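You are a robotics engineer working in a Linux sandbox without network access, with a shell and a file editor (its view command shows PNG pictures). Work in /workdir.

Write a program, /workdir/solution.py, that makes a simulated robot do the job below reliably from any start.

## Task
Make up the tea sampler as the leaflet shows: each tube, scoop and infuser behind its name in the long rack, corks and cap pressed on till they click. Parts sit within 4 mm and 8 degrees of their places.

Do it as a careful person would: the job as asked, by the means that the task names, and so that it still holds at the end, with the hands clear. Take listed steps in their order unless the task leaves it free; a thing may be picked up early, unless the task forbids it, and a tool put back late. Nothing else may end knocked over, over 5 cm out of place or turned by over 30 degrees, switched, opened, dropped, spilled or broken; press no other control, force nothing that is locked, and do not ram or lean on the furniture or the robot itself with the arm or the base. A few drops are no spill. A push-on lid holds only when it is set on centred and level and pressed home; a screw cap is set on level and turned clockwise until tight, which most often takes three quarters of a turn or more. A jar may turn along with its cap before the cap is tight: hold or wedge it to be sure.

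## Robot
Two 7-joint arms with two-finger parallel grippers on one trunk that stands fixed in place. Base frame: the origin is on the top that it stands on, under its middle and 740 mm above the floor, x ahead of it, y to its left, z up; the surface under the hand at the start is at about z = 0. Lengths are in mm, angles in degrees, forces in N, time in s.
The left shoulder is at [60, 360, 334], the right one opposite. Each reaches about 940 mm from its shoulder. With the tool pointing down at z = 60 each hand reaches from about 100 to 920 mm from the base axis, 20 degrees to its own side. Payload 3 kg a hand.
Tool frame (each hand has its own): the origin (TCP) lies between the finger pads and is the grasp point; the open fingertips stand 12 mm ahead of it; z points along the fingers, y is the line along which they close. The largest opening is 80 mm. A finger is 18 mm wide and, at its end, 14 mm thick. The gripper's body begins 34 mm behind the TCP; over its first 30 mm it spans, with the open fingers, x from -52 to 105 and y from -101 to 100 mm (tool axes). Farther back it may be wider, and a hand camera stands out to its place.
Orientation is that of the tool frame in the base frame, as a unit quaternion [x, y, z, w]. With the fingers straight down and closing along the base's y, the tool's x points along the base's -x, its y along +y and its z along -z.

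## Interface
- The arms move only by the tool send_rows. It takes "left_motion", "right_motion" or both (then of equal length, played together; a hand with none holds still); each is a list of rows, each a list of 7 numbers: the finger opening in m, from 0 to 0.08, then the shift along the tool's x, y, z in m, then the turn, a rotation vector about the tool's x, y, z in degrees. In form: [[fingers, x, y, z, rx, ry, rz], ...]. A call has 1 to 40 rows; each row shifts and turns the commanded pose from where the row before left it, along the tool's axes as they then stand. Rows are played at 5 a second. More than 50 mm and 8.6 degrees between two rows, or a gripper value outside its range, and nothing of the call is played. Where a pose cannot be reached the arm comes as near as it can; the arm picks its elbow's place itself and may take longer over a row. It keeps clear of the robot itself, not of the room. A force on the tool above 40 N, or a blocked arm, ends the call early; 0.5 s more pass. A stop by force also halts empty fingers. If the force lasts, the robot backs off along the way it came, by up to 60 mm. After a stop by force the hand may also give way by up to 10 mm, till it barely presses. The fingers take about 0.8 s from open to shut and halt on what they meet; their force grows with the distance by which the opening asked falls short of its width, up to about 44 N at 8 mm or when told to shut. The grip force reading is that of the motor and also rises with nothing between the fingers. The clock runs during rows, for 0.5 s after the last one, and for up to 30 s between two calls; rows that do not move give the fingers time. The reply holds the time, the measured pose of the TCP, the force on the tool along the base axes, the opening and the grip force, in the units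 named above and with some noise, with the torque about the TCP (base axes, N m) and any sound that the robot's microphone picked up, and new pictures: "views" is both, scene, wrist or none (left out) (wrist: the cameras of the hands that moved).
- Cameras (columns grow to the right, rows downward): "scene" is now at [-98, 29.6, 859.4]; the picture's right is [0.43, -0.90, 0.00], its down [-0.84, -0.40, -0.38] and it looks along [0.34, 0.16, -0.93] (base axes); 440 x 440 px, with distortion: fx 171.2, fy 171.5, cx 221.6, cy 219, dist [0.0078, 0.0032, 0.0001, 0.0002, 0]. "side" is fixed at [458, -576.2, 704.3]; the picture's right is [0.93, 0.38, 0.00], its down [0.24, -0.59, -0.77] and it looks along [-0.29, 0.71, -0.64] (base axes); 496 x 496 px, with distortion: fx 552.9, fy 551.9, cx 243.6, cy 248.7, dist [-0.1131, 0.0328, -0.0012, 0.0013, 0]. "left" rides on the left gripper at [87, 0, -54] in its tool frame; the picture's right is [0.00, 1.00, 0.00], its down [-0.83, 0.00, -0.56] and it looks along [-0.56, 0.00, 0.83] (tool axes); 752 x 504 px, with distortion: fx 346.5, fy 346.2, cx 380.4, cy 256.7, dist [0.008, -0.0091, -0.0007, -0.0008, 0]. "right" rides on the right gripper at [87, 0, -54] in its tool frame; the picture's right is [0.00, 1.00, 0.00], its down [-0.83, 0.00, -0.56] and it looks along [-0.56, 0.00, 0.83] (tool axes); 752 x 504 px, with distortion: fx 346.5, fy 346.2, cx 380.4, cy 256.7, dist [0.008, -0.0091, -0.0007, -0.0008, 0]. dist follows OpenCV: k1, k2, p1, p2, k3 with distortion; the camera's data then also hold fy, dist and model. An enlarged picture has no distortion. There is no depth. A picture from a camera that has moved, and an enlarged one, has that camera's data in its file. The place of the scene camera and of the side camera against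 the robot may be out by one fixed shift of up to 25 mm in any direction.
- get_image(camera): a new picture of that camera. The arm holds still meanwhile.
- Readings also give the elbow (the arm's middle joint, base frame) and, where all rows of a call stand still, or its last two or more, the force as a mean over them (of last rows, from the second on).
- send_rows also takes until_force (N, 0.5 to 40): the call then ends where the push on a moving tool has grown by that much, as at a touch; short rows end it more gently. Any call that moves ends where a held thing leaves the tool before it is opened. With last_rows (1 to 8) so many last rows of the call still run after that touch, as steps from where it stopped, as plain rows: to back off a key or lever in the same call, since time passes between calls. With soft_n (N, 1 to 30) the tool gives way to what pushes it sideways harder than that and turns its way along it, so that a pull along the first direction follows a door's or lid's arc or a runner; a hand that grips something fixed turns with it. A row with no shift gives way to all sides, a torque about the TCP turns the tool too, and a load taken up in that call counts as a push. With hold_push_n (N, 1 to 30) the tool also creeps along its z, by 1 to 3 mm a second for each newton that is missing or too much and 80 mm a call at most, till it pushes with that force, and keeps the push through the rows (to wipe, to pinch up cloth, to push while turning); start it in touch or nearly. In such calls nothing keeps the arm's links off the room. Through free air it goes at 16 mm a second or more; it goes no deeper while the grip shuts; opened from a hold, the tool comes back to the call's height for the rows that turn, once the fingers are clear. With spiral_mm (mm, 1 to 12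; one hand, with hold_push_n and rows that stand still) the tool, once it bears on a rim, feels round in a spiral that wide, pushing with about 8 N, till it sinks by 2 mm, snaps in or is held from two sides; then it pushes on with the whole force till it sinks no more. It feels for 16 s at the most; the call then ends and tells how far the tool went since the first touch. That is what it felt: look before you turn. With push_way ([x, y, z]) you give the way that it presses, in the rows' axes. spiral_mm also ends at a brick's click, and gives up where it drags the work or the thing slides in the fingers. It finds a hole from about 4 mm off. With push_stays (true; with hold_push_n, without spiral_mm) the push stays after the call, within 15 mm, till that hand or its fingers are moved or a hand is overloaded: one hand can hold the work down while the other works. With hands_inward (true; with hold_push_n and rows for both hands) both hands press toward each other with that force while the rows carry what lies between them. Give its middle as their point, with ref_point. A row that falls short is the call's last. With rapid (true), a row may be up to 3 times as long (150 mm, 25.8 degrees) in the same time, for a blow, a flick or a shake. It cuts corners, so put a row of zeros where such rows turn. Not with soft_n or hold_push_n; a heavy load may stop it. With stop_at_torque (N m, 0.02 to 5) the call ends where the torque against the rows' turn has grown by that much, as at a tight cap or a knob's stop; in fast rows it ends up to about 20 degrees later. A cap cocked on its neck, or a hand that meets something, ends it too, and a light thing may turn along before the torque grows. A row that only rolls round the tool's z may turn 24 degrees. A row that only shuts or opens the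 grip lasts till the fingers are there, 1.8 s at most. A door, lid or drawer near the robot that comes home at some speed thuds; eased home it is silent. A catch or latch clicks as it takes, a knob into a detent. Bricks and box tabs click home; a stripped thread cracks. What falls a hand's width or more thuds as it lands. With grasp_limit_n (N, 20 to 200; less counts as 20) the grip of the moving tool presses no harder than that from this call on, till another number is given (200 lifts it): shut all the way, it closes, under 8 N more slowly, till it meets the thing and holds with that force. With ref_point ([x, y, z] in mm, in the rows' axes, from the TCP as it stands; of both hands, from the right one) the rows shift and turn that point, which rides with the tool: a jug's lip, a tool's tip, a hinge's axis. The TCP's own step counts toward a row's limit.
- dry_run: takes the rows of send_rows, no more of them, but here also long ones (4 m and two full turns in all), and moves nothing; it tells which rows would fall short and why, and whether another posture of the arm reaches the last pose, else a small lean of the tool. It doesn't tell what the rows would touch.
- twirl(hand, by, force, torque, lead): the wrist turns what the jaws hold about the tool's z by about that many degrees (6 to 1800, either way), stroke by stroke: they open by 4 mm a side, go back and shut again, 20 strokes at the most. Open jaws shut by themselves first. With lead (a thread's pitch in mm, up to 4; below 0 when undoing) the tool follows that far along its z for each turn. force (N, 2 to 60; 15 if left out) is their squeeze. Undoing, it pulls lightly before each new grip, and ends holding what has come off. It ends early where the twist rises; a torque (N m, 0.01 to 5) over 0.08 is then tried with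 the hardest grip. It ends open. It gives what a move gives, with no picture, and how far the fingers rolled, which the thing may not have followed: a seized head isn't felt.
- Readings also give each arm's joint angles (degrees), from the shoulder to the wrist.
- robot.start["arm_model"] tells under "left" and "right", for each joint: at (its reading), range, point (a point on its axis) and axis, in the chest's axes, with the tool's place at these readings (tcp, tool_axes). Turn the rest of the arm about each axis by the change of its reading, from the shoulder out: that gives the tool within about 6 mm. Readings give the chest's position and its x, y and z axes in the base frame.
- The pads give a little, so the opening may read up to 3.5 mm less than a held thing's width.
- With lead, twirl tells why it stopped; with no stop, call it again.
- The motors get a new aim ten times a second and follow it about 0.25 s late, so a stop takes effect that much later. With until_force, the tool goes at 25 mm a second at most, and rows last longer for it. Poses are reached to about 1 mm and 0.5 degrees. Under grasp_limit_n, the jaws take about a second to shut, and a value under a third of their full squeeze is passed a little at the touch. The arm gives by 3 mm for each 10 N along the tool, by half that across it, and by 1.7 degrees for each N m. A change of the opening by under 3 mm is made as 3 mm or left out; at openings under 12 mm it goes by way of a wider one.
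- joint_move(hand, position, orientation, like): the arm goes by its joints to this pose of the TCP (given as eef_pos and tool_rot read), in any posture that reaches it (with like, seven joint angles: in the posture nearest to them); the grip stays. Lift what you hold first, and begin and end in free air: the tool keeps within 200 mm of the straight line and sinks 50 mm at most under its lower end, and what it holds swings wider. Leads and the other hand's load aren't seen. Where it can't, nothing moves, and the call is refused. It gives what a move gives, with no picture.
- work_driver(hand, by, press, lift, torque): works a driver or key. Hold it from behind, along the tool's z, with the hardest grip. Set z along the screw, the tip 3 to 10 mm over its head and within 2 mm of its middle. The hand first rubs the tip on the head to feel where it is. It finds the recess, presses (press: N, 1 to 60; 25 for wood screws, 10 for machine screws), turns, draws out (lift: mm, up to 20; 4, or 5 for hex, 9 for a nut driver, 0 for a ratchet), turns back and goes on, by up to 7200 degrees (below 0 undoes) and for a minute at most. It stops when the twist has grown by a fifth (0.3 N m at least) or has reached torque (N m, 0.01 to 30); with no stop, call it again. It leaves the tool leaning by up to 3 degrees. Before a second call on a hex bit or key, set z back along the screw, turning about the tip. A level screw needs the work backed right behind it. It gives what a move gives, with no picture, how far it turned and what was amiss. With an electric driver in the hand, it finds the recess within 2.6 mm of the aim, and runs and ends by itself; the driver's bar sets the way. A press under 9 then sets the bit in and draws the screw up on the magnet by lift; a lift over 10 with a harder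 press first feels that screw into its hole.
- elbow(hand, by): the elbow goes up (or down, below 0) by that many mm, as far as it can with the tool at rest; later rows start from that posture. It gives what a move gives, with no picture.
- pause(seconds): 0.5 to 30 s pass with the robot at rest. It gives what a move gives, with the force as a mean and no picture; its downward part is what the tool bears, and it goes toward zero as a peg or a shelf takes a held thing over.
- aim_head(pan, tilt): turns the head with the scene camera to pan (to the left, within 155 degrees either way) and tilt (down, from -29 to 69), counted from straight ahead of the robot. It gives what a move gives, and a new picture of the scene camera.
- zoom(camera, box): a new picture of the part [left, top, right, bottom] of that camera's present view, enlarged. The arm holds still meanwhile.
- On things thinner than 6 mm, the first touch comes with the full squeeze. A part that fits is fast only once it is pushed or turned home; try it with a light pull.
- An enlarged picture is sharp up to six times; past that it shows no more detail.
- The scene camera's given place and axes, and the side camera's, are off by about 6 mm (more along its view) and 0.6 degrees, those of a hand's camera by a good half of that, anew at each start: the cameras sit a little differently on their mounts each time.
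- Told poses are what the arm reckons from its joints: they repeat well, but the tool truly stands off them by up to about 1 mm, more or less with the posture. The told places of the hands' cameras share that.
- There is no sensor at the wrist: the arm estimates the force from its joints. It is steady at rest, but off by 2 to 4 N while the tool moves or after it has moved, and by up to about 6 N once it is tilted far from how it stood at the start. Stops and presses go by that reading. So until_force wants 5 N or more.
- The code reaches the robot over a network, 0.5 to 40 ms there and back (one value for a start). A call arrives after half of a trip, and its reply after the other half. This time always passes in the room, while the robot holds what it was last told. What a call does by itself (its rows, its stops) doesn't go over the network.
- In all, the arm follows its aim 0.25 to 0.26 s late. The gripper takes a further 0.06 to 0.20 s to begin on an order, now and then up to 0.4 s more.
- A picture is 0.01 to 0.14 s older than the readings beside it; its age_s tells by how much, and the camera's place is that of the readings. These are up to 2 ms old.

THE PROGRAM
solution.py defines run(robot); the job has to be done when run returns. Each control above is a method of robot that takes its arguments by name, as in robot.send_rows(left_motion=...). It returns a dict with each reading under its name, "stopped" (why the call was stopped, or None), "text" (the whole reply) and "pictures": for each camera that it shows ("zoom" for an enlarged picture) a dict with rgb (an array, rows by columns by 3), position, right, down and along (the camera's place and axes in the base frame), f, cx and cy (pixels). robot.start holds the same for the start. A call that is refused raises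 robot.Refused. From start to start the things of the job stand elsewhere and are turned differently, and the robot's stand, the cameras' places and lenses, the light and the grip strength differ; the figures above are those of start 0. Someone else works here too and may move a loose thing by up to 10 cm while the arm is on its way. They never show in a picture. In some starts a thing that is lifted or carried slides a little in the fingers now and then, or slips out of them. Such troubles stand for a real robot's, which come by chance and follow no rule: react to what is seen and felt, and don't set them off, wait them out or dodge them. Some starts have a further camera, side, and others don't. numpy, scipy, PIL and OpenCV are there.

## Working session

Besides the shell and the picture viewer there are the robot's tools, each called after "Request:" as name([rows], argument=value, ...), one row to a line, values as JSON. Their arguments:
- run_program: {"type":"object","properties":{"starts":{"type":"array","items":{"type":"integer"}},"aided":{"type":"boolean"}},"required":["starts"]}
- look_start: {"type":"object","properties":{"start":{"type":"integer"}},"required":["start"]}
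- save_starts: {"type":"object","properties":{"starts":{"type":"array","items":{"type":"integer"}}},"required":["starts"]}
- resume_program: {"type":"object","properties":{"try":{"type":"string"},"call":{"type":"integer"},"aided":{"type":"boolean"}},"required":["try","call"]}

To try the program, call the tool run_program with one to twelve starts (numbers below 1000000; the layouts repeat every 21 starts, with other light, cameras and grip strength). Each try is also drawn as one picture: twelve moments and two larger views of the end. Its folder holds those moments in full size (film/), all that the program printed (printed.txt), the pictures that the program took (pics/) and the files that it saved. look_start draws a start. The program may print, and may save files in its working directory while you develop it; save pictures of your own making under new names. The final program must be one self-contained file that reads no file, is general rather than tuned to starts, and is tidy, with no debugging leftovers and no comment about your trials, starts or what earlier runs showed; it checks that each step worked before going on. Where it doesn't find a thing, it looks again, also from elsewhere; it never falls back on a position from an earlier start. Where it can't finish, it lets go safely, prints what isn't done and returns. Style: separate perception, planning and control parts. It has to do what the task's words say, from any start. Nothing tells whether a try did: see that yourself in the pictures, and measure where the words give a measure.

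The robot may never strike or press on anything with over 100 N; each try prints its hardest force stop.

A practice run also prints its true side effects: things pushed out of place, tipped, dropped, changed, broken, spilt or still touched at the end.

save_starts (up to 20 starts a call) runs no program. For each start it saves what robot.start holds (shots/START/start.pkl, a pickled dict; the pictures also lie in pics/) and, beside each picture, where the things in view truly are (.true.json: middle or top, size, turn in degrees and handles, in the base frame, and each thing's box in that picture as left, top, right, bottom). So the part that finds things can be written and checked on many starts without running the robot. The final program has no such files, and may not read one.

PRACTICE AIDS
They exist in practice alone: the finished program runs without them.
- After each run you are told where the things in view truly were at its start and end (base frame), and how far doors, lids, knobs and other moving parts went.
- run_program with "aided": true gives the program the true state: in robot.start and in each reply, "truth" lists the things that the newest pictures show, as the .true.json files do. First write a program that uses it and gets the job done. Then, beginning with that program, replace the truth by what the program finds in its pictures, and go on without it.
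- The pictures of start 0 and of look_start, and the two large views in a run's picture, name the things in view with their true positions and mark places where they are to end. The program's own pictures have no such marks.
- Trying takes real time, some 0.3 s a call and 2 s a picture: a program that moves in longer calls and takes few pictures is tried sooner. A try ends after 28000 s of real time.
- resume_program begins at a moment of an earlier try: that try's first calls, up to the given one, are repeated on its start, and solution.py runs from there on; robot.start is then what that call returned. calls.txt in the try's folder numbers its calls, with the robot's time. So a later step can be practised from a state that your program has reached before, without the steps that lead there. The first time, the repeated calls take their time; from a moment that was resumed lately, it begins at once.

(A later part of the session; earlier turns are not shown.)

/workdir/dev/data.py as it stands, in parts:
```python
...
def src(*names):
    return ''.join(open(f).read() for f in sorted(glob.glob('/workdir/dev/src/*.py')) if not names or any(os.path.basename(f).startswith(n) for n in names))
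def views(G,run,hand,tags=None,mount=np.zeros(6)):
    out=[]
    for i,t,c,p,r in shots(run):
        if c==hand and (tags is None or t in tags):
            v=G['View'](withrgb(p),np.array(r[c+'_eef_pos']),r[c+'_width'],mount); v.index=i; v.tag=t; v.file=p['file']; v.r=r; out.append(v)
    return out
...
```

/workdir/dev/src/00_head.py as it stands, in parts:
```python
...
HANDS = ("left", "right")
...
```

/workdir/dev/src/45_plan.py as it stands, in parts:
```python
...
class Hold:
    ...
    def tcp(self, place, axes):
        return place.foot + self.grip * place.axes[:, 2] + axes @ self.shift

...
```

```bash
cd /workdir && cat dev/src/30_arm.py dev/src/35_route.py dev/src/40_reach.py
```

```text
# ======================================================================== planning: the arms

# The left arm is the mirror image of the right one. Joint angles are the robot's readings.
SHOULDER = np.array([60.0, -360.0, 334.0])
MIRROR = {"left": np.array([1.0, -1.0, 1.0]), "right": np.ones(3)}
UPPER_ARM, FOREARM, ELBOW_OFFSET, WRIST_OFFSET, WRIST_TO_TCP = 316.0, 384.0, 82.5, 88.0, 207.0
LINKS = [(0, 0, 0), (0, 0, -1), (0, UPPER_ARM, 1), (ELBOW_OFFSET, 0, 1),
         (-ELBOW_OFFSET, FOREARM, -1), (0, 0, 1), (WRIST_OFFSET, 0, 1)]  # offset, length, quarter twists
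JOINT_SIGN = np.array([1, 1, 1, -1, 1, -1, 1])
JOINT_ZERO = np.array([0, 0, 0, 0, 0, 180, 0])
JOINT_LOW = np.array([-164.0, -99, -164, 6, -164, -33, -209])
JOINT_HIGH = np.array([164.0, 99, 164, 174, 164, 179, 119])

# Balls (link, x, y, z, radius) that cover an arm; link 7 is the tool.
BALLS = np.array(
    [(0, 0, 0, -170, 56), (0, 0, 0, -130, 56), (0, 0, -20, -85, 56), (0, 0, -50, -45, 56), (0, 0, -74, 0, 56),
     (0, 0, -30, 0, 56), (1, 0, 0, 30, 56), (1, 0, 0, 74, 56), (1, 0, -45, 50, 56), (1, 0, -85, 20, 56),
     (1, 0, -130, 0, 56), (1, 0, -170, 0, 56), (2, 0, 0, -100, 56), (2, 15, 10, -65, 56), (2, 50, 35, -30, 55),
     (2, 82, 56, 0, 56), (2, 82, 20, 0, 56), (3, 0, 0, 20, 56), (3, 0, 0, 56, 56), (3, -45, 35, 35, 55),
     (3, -75, 70, 8, 56), (3, -82, 105, 0, 56), (4, 0, 0, -225, 56), (4, 0, 15, -195, 52), (4, 0, 55, -165, 38),
     (4, 0, 78, -130, 32), (4, 0, 88, -95, 32), (4, 0, 92, -60, 35), (4, 0, 82, 0, 50), (4, 0, 35, 0, 50),
     (5, 0, 0, 8, 50), (5, 45, 10, 3, 50), (5, 88, -10, 0, 46), (5, 88, 38, 0, 46), (6, 0, 0, 68, 46)]
    + [(7, 0, y, z, 27) for y in (-80, -40, 0, 40, 80) for z in (-56, -88)]
    + [(7, 0, -70, -122, 24), (7, 0, 70, -122, 24), (7, -36, 0, -60, 26), (7, 90, 0, -58, 22), (7, 55, 0, -78, 14),
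       (7, 0, -50, -20, 16), (7, 0, 50, -20, 16), (7, 0, -47, 3, 11), (7, 0, 47, 3, 11)], float)
BALL_LINK = BALLS[:, 0].astype(int)
ON_TOOL = BALL_LINK == 7
SELF_PAIRS = np.array([(i, j) for i, a in enumerate(BALL_LINK) for j, b in enumerate(BALL_LINK)
                       if (a <= 1 and b >= 4 and j > 23) or (a in (2, 3) and b == 7) or (a == 4 and b == 7)]).T


def link_frames(hand, joints):
    """Frames (..., 8, 4, 4) of the seven links and the tool."""
    q = np.radians(np.asarray(joints, float) * JOINT_SIGN + JOINT_ZERO)
    frame = np.broadcast_to(np.eye(4), q.shape[:-1] + (4, 4)).copy()
    frame[..., :3, 3] = SHOULDER
    frames = []
    for i, (offset, length, sa) in enumerate(LINKS):
        ca, c, s = 1 - abs(sa), np.cos(q[..., i]), np.sin(q[..., i])
        step = np.zeros_like(frame)
        step[..., 0, 0], step[..., 0, 1] = c, -s
        step[..., 1, 0], step[..., 1, 1] = s * ca, c * ca
        step[..., 2, 0], step[..., 2, 1] = s * sa, c * sa
        step[..., 1:3, 2] = -sa, ca
        step[..., 3] = offset, -sa * length, ca * length, 1
        frame = frame @ step
        frames.append(frame)
    to_tool = np.diag([-1.0, -MIRROR[hand][1], 1.0, 1.0])
    to_tool[2, 3] = WRIST_TO_TCP
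    frames = np.stack(frames + [frame @ to_tool], -3)
    frames[..., :3, :] *= MIRROR[hand][:, None]
    return frames


def tool_pose(hand, joints):
    frame = link_frames(hand, joints)[..., 7, :, :]
    return frame[..., :3, 3], frame[..., :3, :3]


def ball_centres(frames):
    own = frames[..., BALL_LINK, :3, :]
    return (own[..., :3] @ BALLS[:, 1:4, None])[..., 0] + own[..., 3]


def postures(hand, position, axes, step=4.0):
    """All postures within the joint ranges that give this tool pose, by steps of the last joint."""
    flip = MIRROR[hand]
    position, axes = position * flip, axes * flip[:, None] * flip
    q7 = np.radians(np.arange(JOINT_LOW[6] + 1, JOINT_HIGH[6], step))
    x6 = np.outer(-np.cos(q7), axes[:, 0]) + np.outer(np.sin(q7), axes[:, 1])
    z6 = np.cross(axes[:, 2], x6)
    span = SHOULDER - (position - WRIST_TO_TCP * axes[:, 2] - WRIST_OFFSET * x6)
    d = norm(span)
    back = span / d[:, None]
    upper, fore = np.hypot(UPPER_ARM, ELBOW_OFFSET), np.hypot(FOREARM, ELBOW_OFFSET)
    e1 = z6 - dot(back, z6)[:, None] * back
    with np.errstate(invalid="ignore", divide="ignore"):
        at_shoulder = np.arccos((d * d + upper ** 2 - fore ** 2) / (2 * d * upper)) + np.arctan(ELBOW_OFFSET / UPPER_ARM)
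        at_wrist = np.arccos((d * d + fore ** 2 - upper ** 2) / (2 * d * fore)) + np.arctan(ELBOW_OFFSET / FOREARM)
        swivel = np.arccos(-dot(back, z6) / np.tan(at_wrist) / norm(e1))[:, None]
        e1 = e1 / norm(e1)[:, None]
    a, b = at_shoulder[:, None], at_wrist[:, None]
    found = []
    for side in (1, -1):
        out = np.cos(swivel) * e1 + side * np.sin(swivel) * np.cross(back, e1)
        z5 = -np.cos(b) * back - np.sin(b) * out
        z3, x3 = -np.cos(a) * back + np.sin(a) * out, -np.sin(a) * back - np.cos(a) * out
        z4, x5 = np.cross(x3, z3), np.cross(z5, z6)
        q5 = np.arctan2(-dot(x5, z4), dot(x5, np.cross(z5, z4)))
        q6 = (1.5 * np.pi - np.arctan2(dot(x6, z5), dot(x6, x5))) % (2 * np.pi) - np.pi / 2
        for facing in (1, -1):
            q1 = np.arctan2(facing * z3[:, 1], facing * z3[:, 0])
            q2 = facing * np.arccos(np.clip(z3[:, 2], -1, 1))
            z2 = np.stack([-np.sin(q1), np.cos(q1), 0 * q1], -1)
            q3 = np.arctan2(dot(x3, z2), dot(x3, np.cross(z2, z3)))
            found.append(np.stack([q1, q2, q3, at_shoulder + at_wrist, q5, q6, q7], -1))
    found = np.degrees(np.concatenate(found))
    return found[joint_margin(found) >= 0]


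def joint_margin(joints):
    return np.minimum(joints - JOINT_LOW, JOINT_HIGH - joints).min(-1)


def jacobian(hand, frames):
    """Tool speed (m, rad) for each radian of a joint."""
    axis = frames[..., :7, :3, 2] * (JOINT_SIGN * MIRROR[hand][1])[:, None]
    lever = (frames[..., 7:, :3, 3] - frames[..., :7, :3, 3]) / 1000
    return np.concatenate([np.cross(axis, lever), axis], -1).swapaxes(-1, -2)


def least_step(jac, error):
    gram = jac @ jac.swapaxes(-1, -2) + 1e-5 * np.eye(jac.shape[-2])
    return np.degrees(jac.swapaxes(-1, -2) @ np.linalg.solve(gram, error[..., None]))[..., 0]


def follow(hand, joints, position, axes, step=20.0):
    """Postures (steps, n, 7) along a straight line to a pose, as the robot picks them when it plays rows."""
    joints = np.atleast_2d(joints).astype(float)
    start, start_axes = tool_pose(hand, joints[0])
    turn = turn_of(axes @ start_axes.T)
    count = int(max(norm(position - start) / step, norm(turn) / 6)) + 1
    path = []
    for t in np.linspace(0, 1, count + 1)[1:]:
        aim, aim_axes = start + t * (position - start), turn_by(t * turn) @ start_axes
        for _ in range(2):
            frames = link_frames(hand, joints)
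            twist = np.cross(frames[:, 7, :3, :3].swapaxes(1, 2), aim_axes.T).sum(1) / 2
            error = np.concatenate([(aim - frames[:, 7, :3, 3]) / 1000, twist], -1)
            joints = joints + least_step(jacobian(hand, frames), error)
        path.append(joints)


# ======================================================================== planning: postures and routes

@dataclass
class Load:
    """What a hand carries: balls (x, y, z, radius) and its upward axis in the tool frame, and the tilt it bears."""
    balls: np.ndarray
    axis: np.ndarray
    tilt: float


class Space:
    """The room as one arm meets it."""
    WRIST_SLACK = 22.0  # the balls of forearm and hand overlap before the real links touch

    def __init__(self, hand, other_joints, blocks, load=None):
        self.hand, self.load = hand, load
        self.blocks = blocks
        self.other = ball_centres(link_frames(other_hand(hand), other_joints))

    def clearance(self, joints, hand_too=True):
        """Least gap of each posture to the robot itself and the room; `hand_too` tests the hand against the room."""
        joints = np.atleast_2d(joints)
        frames = link_frames(self.hand, joints)
        centres, radius = ball_centres(frames), BALLS[:, 4]
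        i, j = SELF_PAIRS
        slack = self.WRIST_SLACK * (BALL_LINK[i] == 4)
        gap = (norm(centres[:, i] - centres[:, j]) - radius[i] - radius[j] + slack).min(1)
        moving = BALL_LINK >= 2
        centres, radius, on_tool = centres[:, moving], radius[moving], ON_TOOL[moving]
        if self.load and hand_too:
            carried = self.load.balls[:, :3] @ frames[:, 7, :3, :3].swapaxes(1, 2) + frames[:, 7:, :3, 3]
            centres, radius = np.concatenate([centres, carried], 1), np.r_[radius, self.load.balls[:, 3]]
        squares = dot(centres, centres)[..., None] + dot(self.other, self.other) - 2 * centres @ self.other.T
        gap = np.minimum(gap, (np.sqrt(np.maximum(squares, 0)) - radius[:, None] - BALLS[:, 4]).min((1, 2)) - 5)
        if not hand_too:
            centres, radius = centres[:, ~on_tool], radius[~on_tool]
        for block in ROBOT_BLOCKS + self.blocks:
            gap = np.minimum(gap, (block.distance(centres) - radius).min(1))
        return gap

    def comfort(self, path, hand_too=True):
        """For paths (steps, n, 7): 1 far from joint stops, singular postures and obstacles, 0 or less if unusable."""
        flat = path.reshape(-1, 7)
        jac = jacobian(self.hand, link_frames(self.hand, flat)) * np.array([1, 1, 1, 0.3, 0.3, 0.3])[:, None]
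        agility = np.sqrt(np.maximum(np.linalg.eigvalsh(jac @ jac.swapaxes(1, 2))[:, 0], 0))
        marks = np.minimum.reduce([(joint_margin(flat) - 1) / 14, (agility - 0.012) / 0.05,
                                   (self.clearance(flat, hand_too) - 5) / 35])
        return np.minimum(marks, 1).reshape(path.shape[:-1]).min(0)

    def tilt(self, joints):
        return np.degrees(np.arccos(np.clip((tool_pose(self.hand, joints)[1] @ self.load.axis)[..., 2], -1, 1)))

    def levelled(self, joints):
        """The nearest posture that holds the load upright."""
        for _ in range(6):
            frames = link_frames(self.hand, joints)
            twist = np.cross(frames[7, :3, :3] @ self.load.axis, UP)
            joints = joints + least_step(jacobian(self.hand, frames)[3:5], twist[:2])
            joints = np.clip(joints, JOINT_LOW + 3, JOINT_HIGH - 3)
        return joints

    def leg(self, a, b, need, depth=3):
        """Postures that lead from a to b by straight joint moves, or None. `need(joints)` is the gap to keep."""
        line = np.linspace(a, b, int(np.abs(b - a).max() / 2.5) + 3)
        tcp = tool_pose(self.hand, line)[0]
        tipped = self.load and self.tilt(line).max() > self.load.tilt
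        swings = (norm(tcp - np.linspace(tcp[0], tcp[-1], len(tcp))).max() > 130
                  or tcp[:, 2].min() < min(tcp[0, 2], tcp[-1, 2]) - 35)
        if not tipped and not swings:
            return [b] if (self.clearance(line) >= need(line)).all() else None
        if depth == 0:
            return None
        middle = self.levelled((a + b) / 2) if tipped else (a + b) / 2
        first = self.leg(a, middle, need, depth - 1)
        second = first and self.leg(middle, b, need, depth - 1)
        return second and first + second

    def route(self, start, goal, rng, gap=25.0):
        """Postures that lead from start to goal with a gap to everything, or None."""
        ends = np.array([start, goal])
        end_gaps = self.clearance(ends) - 3

        def need(line):
            away = np.abs(line[:, None] - ends).max(-1)
            return np.minimum((end_gaps + 0.5 * np.maximum(away - 6, 0)).min(1), gap)

        found = self.leg(start, goal, need)
        for count in (150, 600, 1500):
            found = found or self.search(np.concatenate([ends, self.stopovers(ends, count, gap, rng)]), need)
        return found

    def stopovers(self, ends, count, gap, rng):
        """Free postures scattered around the line between two postures, and close around each."""
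        t = np.clip(rng.uniform(-0.3, 1.3, (3 * count, 1)), 0, 1)
        spread = rng.uniform(5, 25 + count / 15, (3 * count, 1))
        joints = ends[0] + t * (ends[1] - ends[0]) + spread * rng.normal(size=(3 * count, 7))
        joints = np.clip(joints, JOINT_LOW + 4, JOINT_HIGH - 4)
        if self.load:
            joints = np.array([self.levelled(q) for q in joints])
            joints = joints[self.tilt(joints) < self.load.tilt / 2]
        return joints[self.clearance(joints) > gap + 5][:count]

    def search(self, nodes, need):
        """Shortest route from node 0 to node 1; legs are only tested once a candidate route uses them."""
        length = norm((nodes[:, None] - nodes) * [1.2, 1.2, 1, 1, 0.6, 0.6, 0.3])
        cost, legs = 20 + length * (1 + length / 200), {}
        for _ in range(120):
            total, before = dijkstra(cost, indices=0, return_predecessors=True)
            if total[1] > 1e5:
                return None
            chain = [1]
            while chain[0] != 0:
                chain.insert(0, before[chain[0]])
            steps = list(zip(chain, chain[1:]))
            for a, b in steps:
                if (a, b) not in legs:
                    legs[a, b] = self.leg(nodes[a], nodes[b], need)
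                if legs[a, b] is None:
                    cost[a, b] = cost[b, a] = 1e6
            if all(legs[step] for step in steps):
                return [q for step in steps for q in legs[step]]
        return None


def other_hand(hand):
    return HANDS[hand == HANDS[0]]


def joint_distance(a, b):
    return norm((a - b) * [1.2, 1.2, 1, 1, 0.7, 0.7, 0.4])


def vantages(space, start, target, distance, slant, yaw):
    """Postures whose camera looks at the target from about that far, `slant` off the vertical, facing about `yaw`."""
    found = []
    for swing in (0, -25, 25, -50, 50, -80, 80, -120, 120, 180):
        for further in (0, 60):
            axes = tool_axes(yaw + swing, slant - CAMERA_SLANT)
            position = target - axes @ (CAMERA_AXES[:, 2] * (distance + further) + CAMERA_PLACE)
            options = postures(space.hand, position, axes, step=8.0)
            if len(options):
                comfort = space.comfort(options[None])
                marks = np.minimum(comfort, 0.7) - joint_distance(options, start) / 500 - abs(swing) / 100 - further / 200
                best = np.argmax(np.where(comfort > 0.3, marks, -np.inf))
                if comfort[best] > 0.3:
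                    found.append((marks[best], options[best]))
    return [joints for _, joints in sorted(found, key=lambda pair: -pair[0])]
```

```bash
cd /workdir && cat dev/src/45_plan.py dev/src/50_rig.py
```

```text
# ======================================================================== planning: carrying a part

PARK = np.array([0.0, -55, 0, 80, 0, 60, 0])  # upright, out of the other arm's way
TRAVEL_HEIGHT = 150.0  # of the lowest point of a hand and its load
LOOK_HEIGHTS = (50.0, 28.0, 10.0)  # from how far over its goal a hand may take its last look
LEANS = (0, 15, -15, 30, -30, 10, -10, 20, -20, 25, -25, 5, -5, 35, -35, 40, -40, 45, -45, 50, -50, 55, -55, 60, -60)
RIGHTING_LEANS = (60, 75, 90, -75, 50, 70, 80, 45, 55, 65, 85, 40, -70, -80, -90, 100, -100, 110, -110)
GOOD = 0.5  # a mark that needs no bettering


class Hold:
    """How a hand holds a part that it takes at `place`.

    The lean counts from the vertical or, if the hand is `righting` a part that lies, from the part's axis.
    """

    def __init__(self, hand, kind, place, lean, righting):
        self.hand, self.kind, self.lean, self.righting = hand, kind, lean, righting
        self.askew = place.lying and not righting
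        self.opening = 2 * kind.radius + 11 + 8 * self.askew
        self.fingers = np.concatenate(finger_parts(self.opening))
        self.up = tool_axes(0, lean)[2]
        self.grip = 0.6 * kind.height if self.askew else kind.grip - 12 - (finger_parts(0)[0] @ self.up).min()
        upward = self.axes(place, self.turns(place).flat[0])[2]
        lowest = (place.foot + self.grip * place.axes[:, 2])[2] + (self.fingers @ upward).min()
        self.shift = max(3.5 - lowest, 0) * upward  # of the TCP off the part's axis, to keep the fingers off the table

    def turns(self, place):
        """The turns against the part with which the hand may stand at this place, in groups of near ones."""
        if place.lying and self.righting:
            return np.array([[180.0 * (self.lean < 0)]])
        return np.arange(-180.0, 180, 15)[:, None] + [0, 3, -3, 6, -6]

    def axes(self, place, turn):
        return (place.axes if self.righting else turn_z(place.yaw)) @ tool_axes(turn, self.lean)

    def tcp(self, place, axes):
        return place.foot + self.grip * place.axes[:, 2] + axes @ self.shift

    def body(self, tcp, axes):
        """The held part as a block, with the tool at this pose."""
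        middle = (self.kind.height / 2 - self.grip) * self.up - self.shift
        return Block(tcp + axes @ middle, (3, 3, self.kind.height / 2 - self.kind.radius + 5),
                     axes @ tool_axes(0, self.lean).T, self.kind.radius - 2)

    def load(self):
        kind = self.kind
        centres = (np.linspace(kind.radius, kind.height - kind.radius, 4) - self.grip)[:, None] * self.up - self.shift
        return Load(np.c_[centres, np.full(4, kind.radius)], self.up, 20.0 if kind is TUBE else 180.0)


@dataclass
class Stance:
    """How a hand stands at a place, and the posture over it where its travel ends."""
    turn: float
    hover: np.ndarray
    look: float  # from this height it takes its last look and comes straight down
    sight: float  # how much that look shows
    mark: float


@dataclass
class Carry:
    """One hand's way to take a part to `target`."""
    hold: Hold
    target: Place
    pick: Stance
    put: Stance
    merit: float

    @property
    def mark(self):
        return min(self.pick.mark, self.put.mark)


class Planner:
    """Plans how one part gets from where it is to another place, the arms being at `joints`."""

    def __init__(self, scene, part, joints):
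        self.scene, self.part, self.joints = scene, part, joints
        self.solids, self.screens = scene.solids(part), scene.screens(part)
        self.known = {}

    def room(self, hold, tcp, axes):
        """For each of these poses 1 if the hand has ample room there, 0 or less if it has none."""
        near = [block for block in self.solids + ROBOT_BLOCKS if block.distance(tcp[0] + 40 * UP) < 160]
        fingers, body = (points @ axes.swapaxes(1, 2) + tcp[:, None] for points in (hold.fingers, HAND_BODY))
        close = [block for block in near if block.distance(tcp[0]) < 80] + [TOP]
        return np.minimum.reduce([(least_distance(fingers, close) - 1.5) / 3.5, np.ones(len(tcp)),
                                  (least_distance(body, near + [TOP, self.scene.ground]) - 2.5) / 4.5])

    def sight(self, hold, place, tcp, axes, loaded, look):
        """How much the camera sees, from `look` mm higher, of what the hand is making for."""
        kind, screens = self.part.kind, self.screens
        eye = tcp + look * UP + axes @ CAMERA_PLACE
        if loaded and not place.hole:
            return 1.0
        if loaded:
            host = self.scene.at(place.hole) if kind.plug else None
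            screens = self.scene.screens(host or self.part) + [hold.body(tcp + look * UP, axes)]
            kind, place = (host.kind, host.place) if host else (None, place)
        if kind is TUBE and norm((eye - place.foot)[:2]) < 35:
            return 0.0
        points = (kind.outline((eye - place.foot) @ place.axes).placed(place.foot, place.axes).points if kind
                  else ring(HOLES[place.hole][1], place.depth) + place.foot)[::2]
        local = (points - eye) @ axes @ CAMERA_AXES
        screens = [block for block in screens if block.distance((eye + points[0]) / 2) < 150]
        return np.mean((np.abs(local[:, :2]) < [1.0, 0.66] * local[:, 2:]).all(1) & in_sight(eye, points, screens + [TOP]))

    def stances(self, hold, place, loaded):
        """The usable stances at this place, for taking the part or, if `loaded`, for bringing it."""
        key = hold.hand, hold.lean, hold.righting, place, loaded
            self.known[key] = [stance for turns in hold.turns(place) for stance in self.stances_near(hold, place, loaded, turns)]

    def stances_near(self, hold, place, loaded, turns):
        """The stances with the roomiest of these turns."""
        all_axes = np.array([hold.axes(place, turn) for turn in turns])
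        tcps = hold.tcp(place, all_axes)
        if not len(postures(hold.hand, tcps[0], all_axes[0])):
            return []
        rooms = self.room(hold, tcps[:1], all_axes[:1])
        if -3 < rooms[0] < 1:
            rooms = self.room(hold, tcps, all_axes)
        turn, tcp, axes, room = (values[rooms.argmax()] for values in (turns, tcps, all_axes, rooms))
        space = Space(hold.hand, PARK, self.solids)
        low = postures(hold.hand, tcp, axes) if room > 0 else []
        comfort = space.comfort(low[None], hand_too=False) if len(low) else np.zeros(0)
        low = [low[i] for i in np.argsort(-comfort)[:24] if comfort[i] > 0]
        if not low:
            return []
        looks = np.array(LOOK_HEIGHTS) + place.depth if loaded else np.array(LOOK_HEIGHTS[:1])
        for look in looks:
            sight = self.sight(hold, place, tcp, axes, loaded, look)
            if sight > 0.4:
                break
        near = follow(hold.hand, low, tcp + look * UP, axes, step=40.0)
        marks = np.minimum(space.comfort(np.concatenate([[low], near]), hand_too=False), min(room, 0.2 + 0.8 * sight))
        found = []
        for top, top_axes, leeway in self.ways_up(hold, tcp + look * UP, axes):
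            path = follow(hold.hand, near[-1], top, top_axes, step=40.0)
            risen = np.minimum(space.comfort(path, hand_too=False), np.minimum(marks, leeway))
            found += [Stance(turn, hover, look, sight, mark) for hover, mark in zip(path[-1], risen) if mark > 0]
            if risen.max() >= min(marks.max(), GOOD):
                break
        return found

    def ways_up(self, hold, tcp, axes):
        """Hover poses over this pose, each with a mark for the way there: straight up, or leaning off the near shoulder."""
        balls = hold.load().balls
        away = at_height(tcp - WRIST_TO_TCP * axes[:, 2] - SHOULDER * [1, -np.sign(tcp[1]), 1], 0)
        for tilt in (0, 9, 18, 27)[:3 if hold.kind is TUBE else 4]:
            turn = tilt * np.cross(UP, away / norm(away))
            upward = (turn_by(turn) @ axes)[2]
            lowest = tcp[2] + min((np.r_[HAND_BODY, hold.fingers] @ upward).min(), (balls[:, :3] @ upward - balls[:, 3]).min())
            shares = np.array([0.15, 0.3, 0.5, 0.75, 1.0])
            tcps = tcp + max(TRAVEL_HEIGHT - lowest, 0) * shares[:, None] * UP
            all_axes = turn_by(shares[:, None] * turn) @ axes
            leeway = 1.0
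            if tilt:
                carried = least_distance(balls[:, :3] @ all_axes.swapaxes(1, 2) + tcps[:, None], self.solids + ROBOT_BLOCKS)
                leeway = min(self.room(hold, tcps, all_axes).min(), (carried.min() - hold.kind.radius - 3) / 5, 0.6)
            if leeway > 0:
                yield tcps[-1], all_axes[-1], leeway

    def carry(self, hold, origin, target, floor):
        """The best carry with this hold and a mark over `floor`, or None."""
        ends = {(origin, False): [], (target, True): []}
        for end in sorted(ends, key=lambda end: (hold.hand, hold.lean, hold.righting, *end) not in self.known):
            ends[end] = [stance for stance in self.stances(hold, *end) if stance.mark > floor]
            if not ends[end]:
                return None
        picks, puts = ends.values()
        (mark_a, turn_a, hover_a), (mark_b, turn_b, hover_b) = (
            [np.array([getattr(stance, name) for stance in stances]) for name in ("mark", "turn", "hover")]
            for stances in (picks, puts))
        merit = (np.minimum(np.minimum(mark_a[:, None], mark_b), 0.7) + 0.1 * (mark_a[:, None] + mark_b)
                 - joint_distance(hover_a[:, None], hover_b) / 1500 - abs(hold.lean) / 300
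                 - joint_distance(hover_a, self.joints[hold.hand])[:, None] / 2000)
        if self.part.name == "scoop" or hold.askew:
            merit[np.abs(turn_a[:, None] - turn_b) > 3] = -np.inf
        a, b = np.unravel_index(merit.argmax(), merit.shape)
        return Carry(hold, target, picks[a], puts[b], merit[a, b]) if np.isfinite(merit[a, b]) else None

    def direct(self, origin, target, floor=0.0):
        """The best carry by either hand with a mark over `floor`, or None."""
        best, righting = None, origin.lying and not target.lying
        for lean in RIGHTING_LEANS if righting else LEANS:
            for hand in HANDS:
                carry = self.carry(Hold(hand, self.part.kind, origin, lean, righting), origin, target, floor)
                if carry and (not best or carry.merit > best.merit):
                    best = carry
            if best and best.mark >= GOOD:
                break
        return best

    def stopovers(self, target):
        """Places where the part can be set down to be taken anew, those that both hands reach best first."""
        scene, part = self.scene, self.part
        if part.kind is TUBE:
            places = [scene.seat(hole) for hole in TEAS if hole != target.hole and not scene.at(hole)]
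            return sorted(places, key=lambda place: abs(place.foot[1]))[:4]
        if part.kind.plug:
            spots = free_spots(scene, self.solids)[:3]
            if part.place.lying:
                return [Place(spot + part.kind.radius * UP - 15 * turn_z(yaw)[:, 0], yaw, lying=True)
                        for spot in spots for yaw in (0, 90, 180, 270)]
            return [Place(spot) for spot in spots]
        return [replace(part.place, yaw=part.place.yaw + turn) for turn in range(30, 360, 30)]

    def plan(self, target):
        """The carry that takes the part to the target or, if that is much easier, to a stopover; or None."""
        best = self.direct(self.part.place, target)
        to_beat = best.mark + 0.15 if best else 0.0
        for stopover in self.stopovers(target):
            if to_beat >= GOOD:
                break
            second = self.direct(stopover, target, to_beat)
            first = second and self.direct(self.part.place, stopover, to_beat)
            if first:
                best, to_beat = first, min(first.mark, second.mark) + 0.1
        return best


def free_spots(scene, solids):
    """Spots on the bare table before the robot, well apart, those with most room around them first."""
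    grid = grid_of(np.array([[180.0, -260], [480, 260]]), 10.0)
    spots = np.concatenate([grid, np.full(grid.shape[:2] + (1,), 30.0)], -1)
    room = np.min([block.distance(spots) for block in solids if block is not TOP] + [scene.ground.distance(spots) + 15], 0)
    score = np.where(room > 40, np.minimum(room, 110) - np.abs(grid[..., 1]) / 10, 0)
    return [at_height(grid[cell], 0) for cell in peaks(score, grid, 0, 50)]


# ======================================================================== control

class Setback(Exception):
    """A step did not work out; the job looks again and tries anew."""


class Rig:
    """The robot's controls in terms of poses in the base frame, with its latest readings."""

    def __init__(self, robot):
        self.robot, self.reading = robot, robot.start
        self.aim = {hand: self.pose(hand) for hand in HANDS}  # the commanded pose, from which rows go on
        self.opening = {hand: min(self.width(hand), 80.0) for hand in HANDS}
        self.mount = {hand: np.zeros(6) for hand in HANDS}

    def pose(self, hand):
        return (np.array(self.reading[f"{hand}_eef_pos"], float),
                Rotation.from_quat(self.reading[f"{hand}_tool_rot"]).as_matrix())

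    def joints(self, hand):
        return np.array(self.reading[f"{hand}_joint angles"], float)

    def force(self, hand):
        return np.array(self.reading.get(f"{hand}_mean force", self.reading[f"{hand}_ft_force"]), float)

    def width(self, hand):
        return self.reading[f"{hand}_width"]

    def heard(self, *sounds):
        return any(sound in str(self.reading.get("heard")) for sound in sounds)

    def line(self, hand, position=None, axes=None, opening=None, step=40.0, rest=0, **options):
        """Moves the TCP straight to a pose, `step` mm a row, and rests for some rows. False if it was stopped."""
        start, start_axes = self.aim[hand]
        position, axes = start if position is None else position, start_axes if axes is None else axes
        if opening is not None:
            self.opening[hand] = opening
        turn = turn_of(start_axes.T @ axes)
        count = min(int(max(norm(position - start) / step, norm(turn) / 7)) + 1, 40 - rest)
        rows = [np.r_[(position - start) @ start_axes @ turn_by(turn * i / count) / 1000, turn] / count
                for i in range(count)] + [np.zeros(6)] * rest
        motion = [[self.opening[hand] / 1000, *row.tolist()] for row in rows]
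        self.reading = self.robot.send_rows(**{f"{hand}_motion": motion}, **options)
        stopped = self.reading["stopped"]
        if not stopped:
            self.aim[hand] = position, axes
        elif "row's line" in stopped:
            share = (self.pose(hand)[0] - start) @ (position - start) / max(norm(position - start) ** 2, 1e-6)
            self.aim[hand] = start + share * (position - start), start_axes @ turn_by(share * turn)
        else:
            self.aim[hand] = self.pose(hand)
        return not stopped

    def look(self, hand, position=None, **options):
        """The hand camera's view, taken at rest after a straight move to `position`, if one is given."""
        if not self.line(hand, position, rest=1, views="wrist", **options):
            raise Setback(self.reading["stopped"])
        return View(self.reading["pictures"][hand], self.pose(hand)[0], self.width(hand), self.mount[hand])

    def swing(self, hand, joints):
        """Goes to a posture by a joint move. False if the robot refused it."""
        position, axes = tool_pose(hand, joints)
        try:
            self.reading = self.robot.joint_move(hand=hand, position=position.tolist(), like=joints.tolist(),
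                                                 orientation=Rotation.from_matrix(axes).as_quat().tolist())
        except self.robot.Refused:
            return False
        if self.reading["stopped"]:
            self.aim[hand] = self.pose(hand)
            raise Setback(self.reading["stopped"])
        self.aim[hand] = position, axes
        return True
```

```bash
cd /workdir && cat dev/src/60_skills.py dev/src/70_job.py dev/log.py dev/data.py dev/plan_test.py dev/calls.py
```

```text
TOUCH = 7.0  # N: a guarded move ends at this push
GIVE = np.array([0.15, 0.15, 0.3])  # mm that the arm yields to each N, along the tool's axes
# Where a hole is felt for, one after the other: along and across the jaws.
FEEL = [(0, 0), (1.7, 0), (-1.7, 0), (0.8, 1.6), (-0.8, -1.6), (-0.8, 1.6), (0.8, -1.6), (3.4, 0), (-3.4, 0),
        (2.6, 1.7), (-2.6, -1.7), (-2.6, 1.7), (2.6, -1.7), (0, 3.2), (0, -3.2), (5.1, 0), (-5.1, 0)]


class Worker:
    """Moves the arms about the scene, and takes and sets parts."""

    def __init__(self, rig, scene):
        self.rig, self.scene = rig, scene
        self.rng = np.random.default_rng(0)

    # ------------------------------------------------------------ travelling and looking

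    def space(self, hand, load=None):
        return Space(hand, self.rig.joints(other_hand(hand)), self.scene.airspace(), load)

    def travel(self, hand, goals, load=None):
        """Goes to the first of these postures to which a way is found."""
        for goal in (goals * 3)[:4]:
            path = self.space(hand, load).route(self.rig.joints(hand), goal, self.rng)
            note("route", hand, path and len(path))
            if path and all(self.rig.swing(hand, joints) for joints in path):
                return
        raise Setback(f"no way found for the {hand} arm")

    def park(self, hand):
        if np.abs(self.rig.joints(hand) - PARK).max() > 15:
            self.travel(hand, [PARK])

    def look_at(self, hand, target, distance, slant, yaw):
        """A list of the view of this target, empty if the hand gets to no such vantage."""
        self.park(other_hand(hand))
        goals = vantages(self.space(hand), self.rig.joints(hand), target, distance, slant, yaw)
        if not goals:
            return []
        self.travel(hand, goals)
        return [self.rig.look(hand, opening=80.0)]

    def sight_part(self, part, view, reach, screens):
        """Corrects the part's place by this view. False if it doesn't show there."""
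        place, support = locate([view], part.kind, part.place, screens, reach)
        note("see", part.name, (place.foot - part.place.foot).round(1), round(support, 2))
        if support > 0.45:
            part.place = replace(place, foot=at_height(place.foot, part.place.foot[2]))
        return support > 0.45

    def sight_target(self, part, target, view, reach, screens):
        """The target as this view shows it, or None."""
        scene, host = self.scene, self.scene.at(target.hole)
        if part.kind.plug:
            seen = self.sight_part(host, view, reach, screens + scene.screens(host))
            return replace(target, foot=at_height(host.place.foot, target.foot[2])) if seen else None
        pose, support = locate_rack([view], scene, target.hole, screens + scene.screens(part))
        before = scene.seat(target.hole).foot
        if support > 0.45:
            scene.move_rack(pose)
        note("rack", (scene.seat(target.hole).foot - before).round(1), round(support, 2))
        return scene.seat(target.hole) if support > 0.45 else None

    # ------------------------------------------------------------ taking

    def check_hold(self, hold):
        slack = 8.0 if hold.askew else 2.0
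        if not -slack - 3 < self.rig.width(hold.hand) - 2 * hold.kind.radius < slack:
            raise Setback("the part is not in the fingers")

    def move(self, hand, position=None, axes=None, **options):
        if not self.rig.line(hand, position, axes, **options):
            raise Setback(self.rig.reading["stopped"])

    def rise(self, hand, stance, tcp, axes):
        """From the place straight up, and on to the stance's hover."""
        self.move(hand, tcp + stance.look * UP, axes, step=15.0)
        self.move(hand, *tool_pose(hand, stance.hover), step=25.0)

    def take(self, part, hold, stance):
        rig, hand, screens = self.rig, hold.hand, self.scene.screens(part)
        self.travel(hand, [stance.hover])
        self.sight_part(part, rig.look(hand, opening=hold.opening), 6.0, screens)
        axes = hold.axes(part.place, stance.turn)
        view = rig.look(hand, hold.tcp(part.place, axes) + stance.look * UP, axes=axes, step=20.0)
        if not self.sight_part(part, view, 3.5, screens) and stance.sight > 0.4:
            raise Setback(f"the {part.name} is not where it was")
        axes = hold.axes(part.place, stance.turn)
        tcp = hold.tcp(part.place, axes)
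        self.move(hand, tcp + 32 * UP, axes, step=12.0)
        self.move(hand, tcp, step=5.0, until_force=TOUCH)
        self.move(hand, opening=0.0, rest=1)
        note("grip", rig.width(hand), (rig.pose(hand)[0] - tcp).round(1), rig.force(hand), rig.reading[f"{hand}_finger_force"])
        self.check_hold(hold)
        self.rise(hand, stance, tcp, axes)
        self.check_hold(hold)

    # ------------------------------------------------------------ setting

    def bring(self, part, hold, stance, target):
        """Carries the held part over the target and lines it up. Gives the target as it was seen."""
        rig, hand = self.rig, hold.hand
        self.travel(hand, [stance.hover], hold.load())
        self.check_hold(hold)
        for last in (False, True):
            axes = hold.axes(target, stance.turn)
            if last:
                self.move(hand, hold.tcp(target, axes) + stance.look * UP, axes, step=20.0)
            if target.hole and (last or norm(rig.pose(hand)[0] - hold.tcp(target, axes) - stance.look * UP) > 20):
                view = rig.look(hand)
                seen = self.sight_target(part, target, view, 5.0, [hold.body(view.tcp, view.tool_axes)])
                if last and not seen and stance.sight > 0.4:
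                    raise Setback(f"the place for the {part.name} is not where it was")
                target = seen or target
        self.check_hold(hold)
        return target

    def feel_in(self, hold, target, tcp, axes):
        """Lowers the held part till it is well under the target's rim, feeling about for the hole if it lands on it."""
        rig, hand = self.rig, hold.hand
        aside = np.array([np.cross(axes[:, 1], UP), axes[:, 1]])
        above = min(rig.pose(hand)[0][2] - tcp[2], target.depth + 16)
        for offset in FEEL:
            spot = tcp + offset @ aside
            self.move(hand, spot + above * UP, axes, step=12.0)
            rig.line(hand, spot + 0.5 * UP, step=3.0, until_force=TOUCH)
            self.check_hold(hold)
            height = rig.pose(hand)[0][2] - tcp[2]
            note("feel", offset, (rig.pose(hand)[0] - tcp).round(1), rig.force(hand))
            if height < 0.6 * target.depth or not target.depth:
                return spot
            above = height + 6
            self.move(hand, spot + above * UP)
        raise Setback("the part doesn't go in")

    def press(self, hand, home, axes):
        """Pushes down towards the pose `home`, ever harder, till a click is heard. False if none comes."""
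        give, clicked = axes @ (GIVE * axes[2]), False
        for force in range(10, 39, 4):
            free = self.rig.line(hand, home - force * give, step=1.5, rest=1)
            clicked = self.rig.heard("snap", "click")
            note("press", force, (self.rig.pose(hand)[0] - home).round(1), self.rig.force(hand), self.rig.reading.get("heard"))
            if clicked or not free or self.rig.pose(hand)[0][2] < home[2] - 4:
                break
        self.move(hand, at_height(home, self.rig.pose(hand)[0][2]), axes)
        return clicked

    def press_from_above(self, hold, target, axes):
        """Presses a stopper that sits loosely in its place with the shut fingertips."""
        hand, tip = hold.hand, finger_parts(0)[0] * [1, 0, 1] @ axes.T
        home = target.foot + hold.kind.height * UP - tip[tip[:, 2] < tip[:, 2].min() + 1].mean(0)
        self.move(hand, at_height(self.rig.aim[hand][0], home[2] + 16), step=12.0)
        self.move(hand, home + 16 * UP, opening=0.0, rest=5)
        self.rig.line(hand, home, step=2.0, until_force=TOUCH)
        return self.rig.pose(hand)[0][2] < home[2] + 6 and self.press(hand, home, axes)

    def set_down(self, part, hold, stance, target):
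        rig, hand = self.rig, hold.hand
        target = self.bring(part, hold, stance, target)
        axes = hold.axes(target, stance.turn)
        tcp = self.feel_in(hold, target, hold.tcp(target, axes), axes)
        loose = bool(part.kind.plug and target.hole) and not (rig.heard("snap", "click") or self.press(hand, tcp, axes))
        self.move(hand, opening=hold.opening, rest=2)
        part.place = target
        loose = loose and not self.press_from_above(hold, target, axes)
        self.rise(hand, stance, tcp, axes)
        self.sight_part(part, rig.look(hand), 3.5, self.scene.screens(part))
        if loose:
            raise Setback(f"the {part.name} didn't click")

    def carry(self, part, carry):
        self.park(other_hand(carry.hold.hand))
        self.take(part, carry.hold, carry.pick)
        self.set_down(part, carry.hold, carry.put, carry.target)


# ======================================================================== the job

SURVEY = {"left": (600, 350, 100), "right": (-400, -180, 40)}  # where across the table each hand looks


class Job:
    def __init__(self, robot):
        self.rig, self.scene = Rig(robot), Scene()
        self.worker = Worker(self.rig, self.scene)

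    def survey(self, slant=6, yaw=0):
        return {hand: [view for y in places for view in self.worker.look_at(hand, np.array([300.0, y, 0]), 500, slant, yaw)]
                for hand, places in SURVEY.items()}

    def prepare(self):
        rig, scene, worker = self.rig, self.scene, self.worker
        for hand in HANDS:
            x, y, _ = rig.pose(hand)[0]
            rig.line(hand, np.array([min(x, 500), y, 380]))
        wide = self.survey()
        views = wide["left"] + wide["right"]
        pose, close = find_rack(views), []
        for hand in reversed(HANDS):
            own = [view for slant, yaw in ((30, 90), (10, 0), (30, -90))
                   for view in worker.look_at(hand, at_height(pose, RACK_TOP), 280, slant, yaw)]
            fit = calibrate(own + wide[hand][1:], pose)
            note("calibrated", fit.values[:9].round(1), round(fit.support, 2))
            rig.mount[hand], pose, close = fit.values[:6], fit.values[6:9], close + own
            for view in wide[hand]:
                view.set_mount(rig.mount[hand])
        scene.rack, _ = right_way_round(close, pose)
        scene.ground = Ground(views)
        scene.leaflets = find_leaflets(scene.ground)
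        read_stands(views, scene)
        read_stoppers(views, scene)
        note("parts", len(scene.parts))

    def planner(self, part):
        return Planner(self.scene, part, {hand: self.rig.joints(hand) for hand in HANDS})

    def deliver(self, part, hole):
        while part.place.hole != hole:
            carry = self.planner(part).plan(self.scene.seat(hole, part.name if part.kind.plug else None))
            if not carry:
                raise Setback(f"no way to bring the {part.name}")
            note("CARRY", part.name, part.place.foot.round(), "to", carry.target.hole, carry.hold.hand, carry.hold.lean, carry.pick.turn, carry.put.turn, round(carry.mark, 2), round(carry.pick.sight, 2), round(carry.put.sight, 2))
            self.worker.carry(part, carry)

    def next_cork(self):
        scene = self.scene
        corks = [cork for cork in scene.named("cork") if not cork.place.hole]
        holes = [tea for tea in TEAS if not scene.at(tea, stopper=True)]
        cost = np.array([[norm(cork.middle - scene.seat(hole).foot) ** 2 for hole in holes] for cork in corks])
        i, j = min(zip(*linear_sum_assignment(cost)), key=lambda pair: pair[1])
        return corks[i], holes[j]

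    def run(self):
        self.prepare()
        for step in TEAS + ("cork",) * 8 + ("scoop", "infuser", "cap"):
            for attempt in range(3):
                try:
                    part, hole = self.next_cork() if step == "cork" else (self.scene.named(step)[0], step.replace("cap", "infuser"))
                    self.deliver(part, hole)
                    break
                except Setback as setback:
                    print("SETBACK", step, round(self.rig.reading["time_s"]), setback)
                    for hand in HANDS:
                        if 5 < self.rig.width(hand) and self.rig.opening[hand] == 0:
                            return
                        position = self.rig.pose(hand)[0]
                        if position[2] < 240:
                            self.rig.line(hand, at_height(position, 240), step=15.0)
                    views = sum(self.survey().values(), [])
                    read_stoppers(views, self.scene)
            else:
                return
        for hand in HANDS:
            self.worker.park(hand)
        print("done")


def run(robot):
    Job(robot).run()


# ---- development logging
import pickle as _pk, time as _tm, os as _os
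class _Spy:
    def __init__(s, robot):
        s._r = robot; s.Refused = robot.Refused; s.start = robot.start; s.log = []
        s._keep('start', {}, robot.start)
    def _keep(s, name, k, r):
        d = {a: b for a, b in r.items() if a != 'pictures'}
        d['pics'] = {c: {a: b for a, b in p.items() if a != 'rgb'} for c, p in r.get('pictures', {}).items()}
        s.log.append((name, k, d, getattr(s, 'tag', None)))
    def __getattr__(s, name):
        if name.startswith('_') or name == 'tag': raise AttributeError(name)
        f = getattr(s._r, name)
        def call(**k):
            try: r = f(**k)
            except s.Refused as e:
                print('   REFUSED', name, e); s.log.append((name, k, {'refused': str(e), 'pics': {}}, None)); raise
            s._keep(name, k, r)
            if r.get('stopped') and 'as was asked' not in r['stopped']: print('   stopped', len(s.log) - 1, name, r['stopped'][:90])
            if r.get('heard') and r['heard'] != 'snap': print('   heard', len(s.log) - 1, r['heard'])
            return r
        return call
_notes = []; _spy = []
def note(*a):
    _notes.append('%d %s' % (len(_spy[0].log) - 1, ' '.join(str(x) for x in a))); open('notes.txt', 'a').write(_notes[-1] + '\n')
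_run = run
def run(robot):
    spy = _Spy(robot); _spy[:] = [spy]; t = _tm.time(); c = _tm.process_time()
    try: _run(spy)
    finally:
        _pk.dump(spy.log, open('log.pkl', 'wb')); print('real', round(_tm.time() - t), 'cpu', round(_tm.process_time() - c))
import pickle, glob, os, json, cv2, numpy as np
def shots(run):
    """yield (index, tag, camera, picture dict, last readings)"""
    log=pickle.load(open(run+'/log.pkl','rb'))
    files=sorted(glob.glob(run+'/pics/*.png')); byn={}
    metas=[(f,json.load(open(f[:-4]+'.json'))) for f in files]
    last=None; k=0; out=[]
    for i,(n,a,r,t) in enumerate(log):
        if 'left_eef_pos' in r: last=r
        for cam,p in r['pics'].items():
            for j,(f,m) in enumerate(metas):
                if f.endswith('_'+cam+'.png') and np.allclose(m['position'],p['position']) and m.get('age_s')==p.get('age_s') and m['f']==p['f'] and m['cx']==p['cx']:
                    metas.pop(j); pic=dict(p); pic['file']=f
                    out.append((i,t,a.get('camera',cam),pic,last)); break
    return out
def withrgb(p):
    p=dict(p); p['rgb']=cv2.imread(p['file'])[:,:,::-1].copy(); return p
def truth(run):
    log=pickle.load(open(run+'/log.pkl','rb')); return log[0][2].get('truth')
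def src(*names):
    return ''.join(open(f).read() for f in sorted(glob.glob('/workdir/dev/src/*.py')) if not names or any(os.path.basename(f).startswith(n) for n in names))
def views(G,run,hand,tags=None,mount=np.zeros(6)):
    out=[]
    for i,t,c,p,r in shots(run):
        if c==hand and (tags is None or t in tags):
            v=G['View'](withrgb(p),np.array(r[c+'_eef_pos']),r[c+'_width'],mount); v.index=i; v.tag=t; v.file=p['file']; v.r=r; out.append(v)
    return out
def draw(view,outlines,centre=None,half=60,size=400,gain=1.0):
    uv=[view.project(o.points if hasattr(o,'points') else o) for o in outlines]
    c=np.concatenate(uv).mean(0) if centre is None else view.project(centre)
    s=size/(2*half); M=np.array([[s,0,size/2-s*c[0]],[0,s,size/2-s*c[1]]])
    im=cv2.warpAffine(np.clip(view.rgb*gain,0,255).astype(np.uint8)[:,:,::-1].copy(),M,(size,size),flags=cv2.INTER_CUBIC)
    for k,U in enumerate(uv):
        for u in U: cv2.circle(im,tuple(np.round(((u-c)*s+size/2)*4).astype(int).tolist()),5,[(0,255,0),(255,0,255),(255,255,0)][k%3],-1,cv2.LINE_AA,2)
    return im
def survey(G,n,tags=('survey',)):
    M=pickle.load(open('/workdir/dev/m13.pkl','rb'))[n]; run='/workdir/runs/%s_start%d'%('013' if n<33 else '014',n)
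    return [v for h in ('left','right') for v in views(G,run,h,tags,M[h])],truth(run),M['pose']
import sys,time; sys.path.insert(0,'dev')
from data import *
exec(src()); np.set_printoptions(precision=2,suppress=True,linewidth=200)
def sim(n):
    sc=pickle.load(open('dev/sc%d.pkl'%n,'rb')); J={h:PARK for h in HANDS}; out=[]; t0=time.time()
    if len(sc.named('cork'))>8: sc.parts=[p for p in sc.parts if not (p.name=='cork' and p.place.lying)]
    def move(part,target):
        for k in range(3):
            c=Planner(sc,part,J).plan(target)
            if not c or c.mark<.13: pickle.dump((sc,part,target),open('/tmp/hard_%d_%s_%d.pkl'%(n%21,part.name,len(out)),'wb'))
            if not c: out.append('%s NONE'%part.name[:5]); part.place=target; return
            h=c.hold.hand; J[other_hand(h)]=PARK; J[h]=c.put.hover; part.place=c.target
            out.append('%s%s%s%s'%(part.name[:4] if part.name!='cork' else 'k',h[0].upper(),c.hold.lean or '','' if c.mark>=.5 else '(%.2f)'%c.mark)+('' if c.target is target else '>'))
            if c.target is target: return
    for t in TEAS: move(sc.named(t)[0],sc.seat(t))
    corks=sc.named('cork'); D=norm(np.array([c.middle for c in corks])[:,None]-[sc.seat(t).foot for t in TEAS])**2
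    for i,j in sorted(zip(*linear_sum_assignment(D)),key=lambda p:p[1]): move(corks[i],sc.seat(TEAS[j],'cork'))
    for t in ('scoop','infuser'): move(sc.named(t)[0],sc.seat(t))
    move(sc.named('cap')[0],sc.seat('infuser','cap'))
    print(n%21,round(time.time()-t0),' '.join(out),flush=True)
for n in map(int,sys.argv[1:]): sim(n)
import pickle,sys,numpy as np
log=pickle.load(open(sys.argv[1]+'/log.pkl','rb')); np.set_printoptions(suppress=True,linewidth=200)
base=set(l.split(':')[0] for l in log[0][2]['text'].split('\n'))
for i in range(int(sys.argv[2]),min(int(sys.argv[3])+1,len(log))):
    n,k,r,t=log[i]
    if 'refused' in r: print(i,n,r['refused']); continue
    h=k.get('hand') or ('left' if 'left_motion' in k else 'right'); m=np.array(k.get(h+'_motion',[[0]*7]))
    extra=[l for l in r['text'].split('\n') if l.split(':')[0] not in base and 'mean force' not in l and 'joints allow' not in l and 'picture' not in l]
    print(i,h[0],n[:4],len(m),'t',r['time_s'],r[h+'_eef_pos'],'F',r[h+'_ft_force'],'w',r[h+'_width'],r[h+'_finger_force'],np.round(r[h+'_joint angles']).astype(int),[e[:200] for e in extra] or '')
```

```bash
cd /workdir && cat dev/an17.py; head -40 runs/015_start2/notes.txt | grep -v route; ls runs; cat > dev/an18.py <<'E'
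import sys,time; sys.path.insert(0,'dev')
from data import *
exec(src()); np.set_printoptions(precision=2,suppress=True,linewidth=200)
run='runs/015_start2'
for h in HANDS:
    V=views(globals(),run,h)
    print(h,[(v.index,v.tcp.round()) for v in V[:7]])
E
OMP_NUM_THREADS=1 python3 dev/an18.py
```

```text
import sys,re; sys.path.insert(0,'dev')
from data import *; from mont import montage
exec(src()); np.set_printoptions(precision=2,suppress=True,linewidth=200)
def mounts(run):
    t=open(run+'/notes.txt').read(); m=re.findall(r'calibrated \[([^\]]*)\]',t); return {h:np.array(x.split(),float)[:6] for h,x in zip(('right','left'),m)}
ims=[]
run='runs/015_start2'; V=[v for v in views(globals(),run,'left',None,mounts(run)['left']) if v.index in (64,65)]
for v in V:
    for g in ([332,489,6],[334,486,6]):
        pl,s=locate([v],TUBE,Place(np.array(g,float)),[TOP],3.5); print(pl.foot,s)
    ims.append(draw(v,[seen_from(v,band_outline,np.array([334,486,6.]),np.eye(3))],half=60,gain=1.5))
    w=v.rgb; v.rgb=np.repeat(v.white[...,None],3,2); ims.append(draw(v,[seen_from(v,band_outline,pl.foot,np.eye(3))],half=60,gain=2)); v.rgb=w
run='runs/015_start7'; V=[v for v in views(globals(),run,'left',None,mounts(run)['left']) if v.index in (512,513)]
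K=KINDS['cap']
def m(x,v): return seen_from(v,K.outline,x[:3],turn_z(x[3])@turn_by([0,x[4],0]))
for t in (90,80,70):
    f=fit_outline(V,m,[106,-175,9,181,t],[4,4,3,20,20],(8,6,4,2,2),'warmth'); print(f)
for v in V: ims+=[draw(v,[m(np.array([106,-175,10.5,181,90]),v)],half=50,gain=1.5),draw(v,[m(f.values,v)],half=50,gain=1.5)]
montage(ims,4,'v/a.png')
26 calibrated [-2.700e+00 -2.200e+00  5.000e-01 -2.000e-01  3.000e-01  1.000e-01
  3.081e+02  2.238e+02 -8.760e+01] 1.0
37 calibrated [-3.200e+00 -9.500e+00 -4.200e+00 -7.000e-01  9.000e-01 -2.000e-01
  3.067e+02  2.244e+02 -8.750e+01] 0.51
37 parts 18
37 CARRY mint [ 271. -127.    6.] to mint right 0 15.0 -90.0 0.57 1.0 1.0
42 see mint [1.6 0.7 0.1] 0.74
43 see mint [-0.1 -0.1  0. ] 0.89
46 grip 25.7 [-0.  -0.3 -0.1] [-1.16  0.67  2.46] 38.6
51 rack [ 1.5 -0.9  0. ] 0.99
53 rack [ 0.2 -0.   0. ] 0.98
55 feel (0, 0) [0.  0.1 1.3] [0.  0.7 1. ]
59 see mint [-0.2 -0.2  0. ] 0.78
59 CARRY rose [332. 489.   6.] to rose left 30 165.0 -66.0 0.62 1.0 1.0
64 see rose [0.1 0.2 0. ] 0.31
65 see rose [1.2 2.5 0.1] 0.35
002_start20
003_start0
004_start2
005_start0
005_start1
005_start2
006_start0
006_start1
006_start11
006_start19
006_start3
006_start4
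006_start7
006_start8
007_start1
008_start1
009_start1
010_start1
011_start1
012_start1
013_start21
013_start22
013_start23
013_start24
013_start25
013_start26
013_start27
013_start28
013_start29
013_start30
013_start31
013_start32
014_start33
014_start34
014_start35
014_start36
014_start37
014_start38
014_start39
014_start40
014_start41
015_start1
015_start10
015_start2
015_start7
016_start1
016_start10
016_start7
left [(0, array([330., 443., 318.])), (6, array([299., 600., 409.])), (9, array([299., 350., 409.])), (11, array([299., 100., 408.])), (31, array([308., 166., 224.])), (34, array([317., 224., 233.])), (37, array([308., 311., 277.]))]
right [(0, array([529.,  29., 337.])), (16, array([ 299., -400.,  409.])), (18, array([ 299., -180.,  409.])), (20, array([299.,  40., 409.])), (22, array([310., 164., 224.])), (24, array([319., 221., 233.])), (26, array([310., 278., 225.]))]
```

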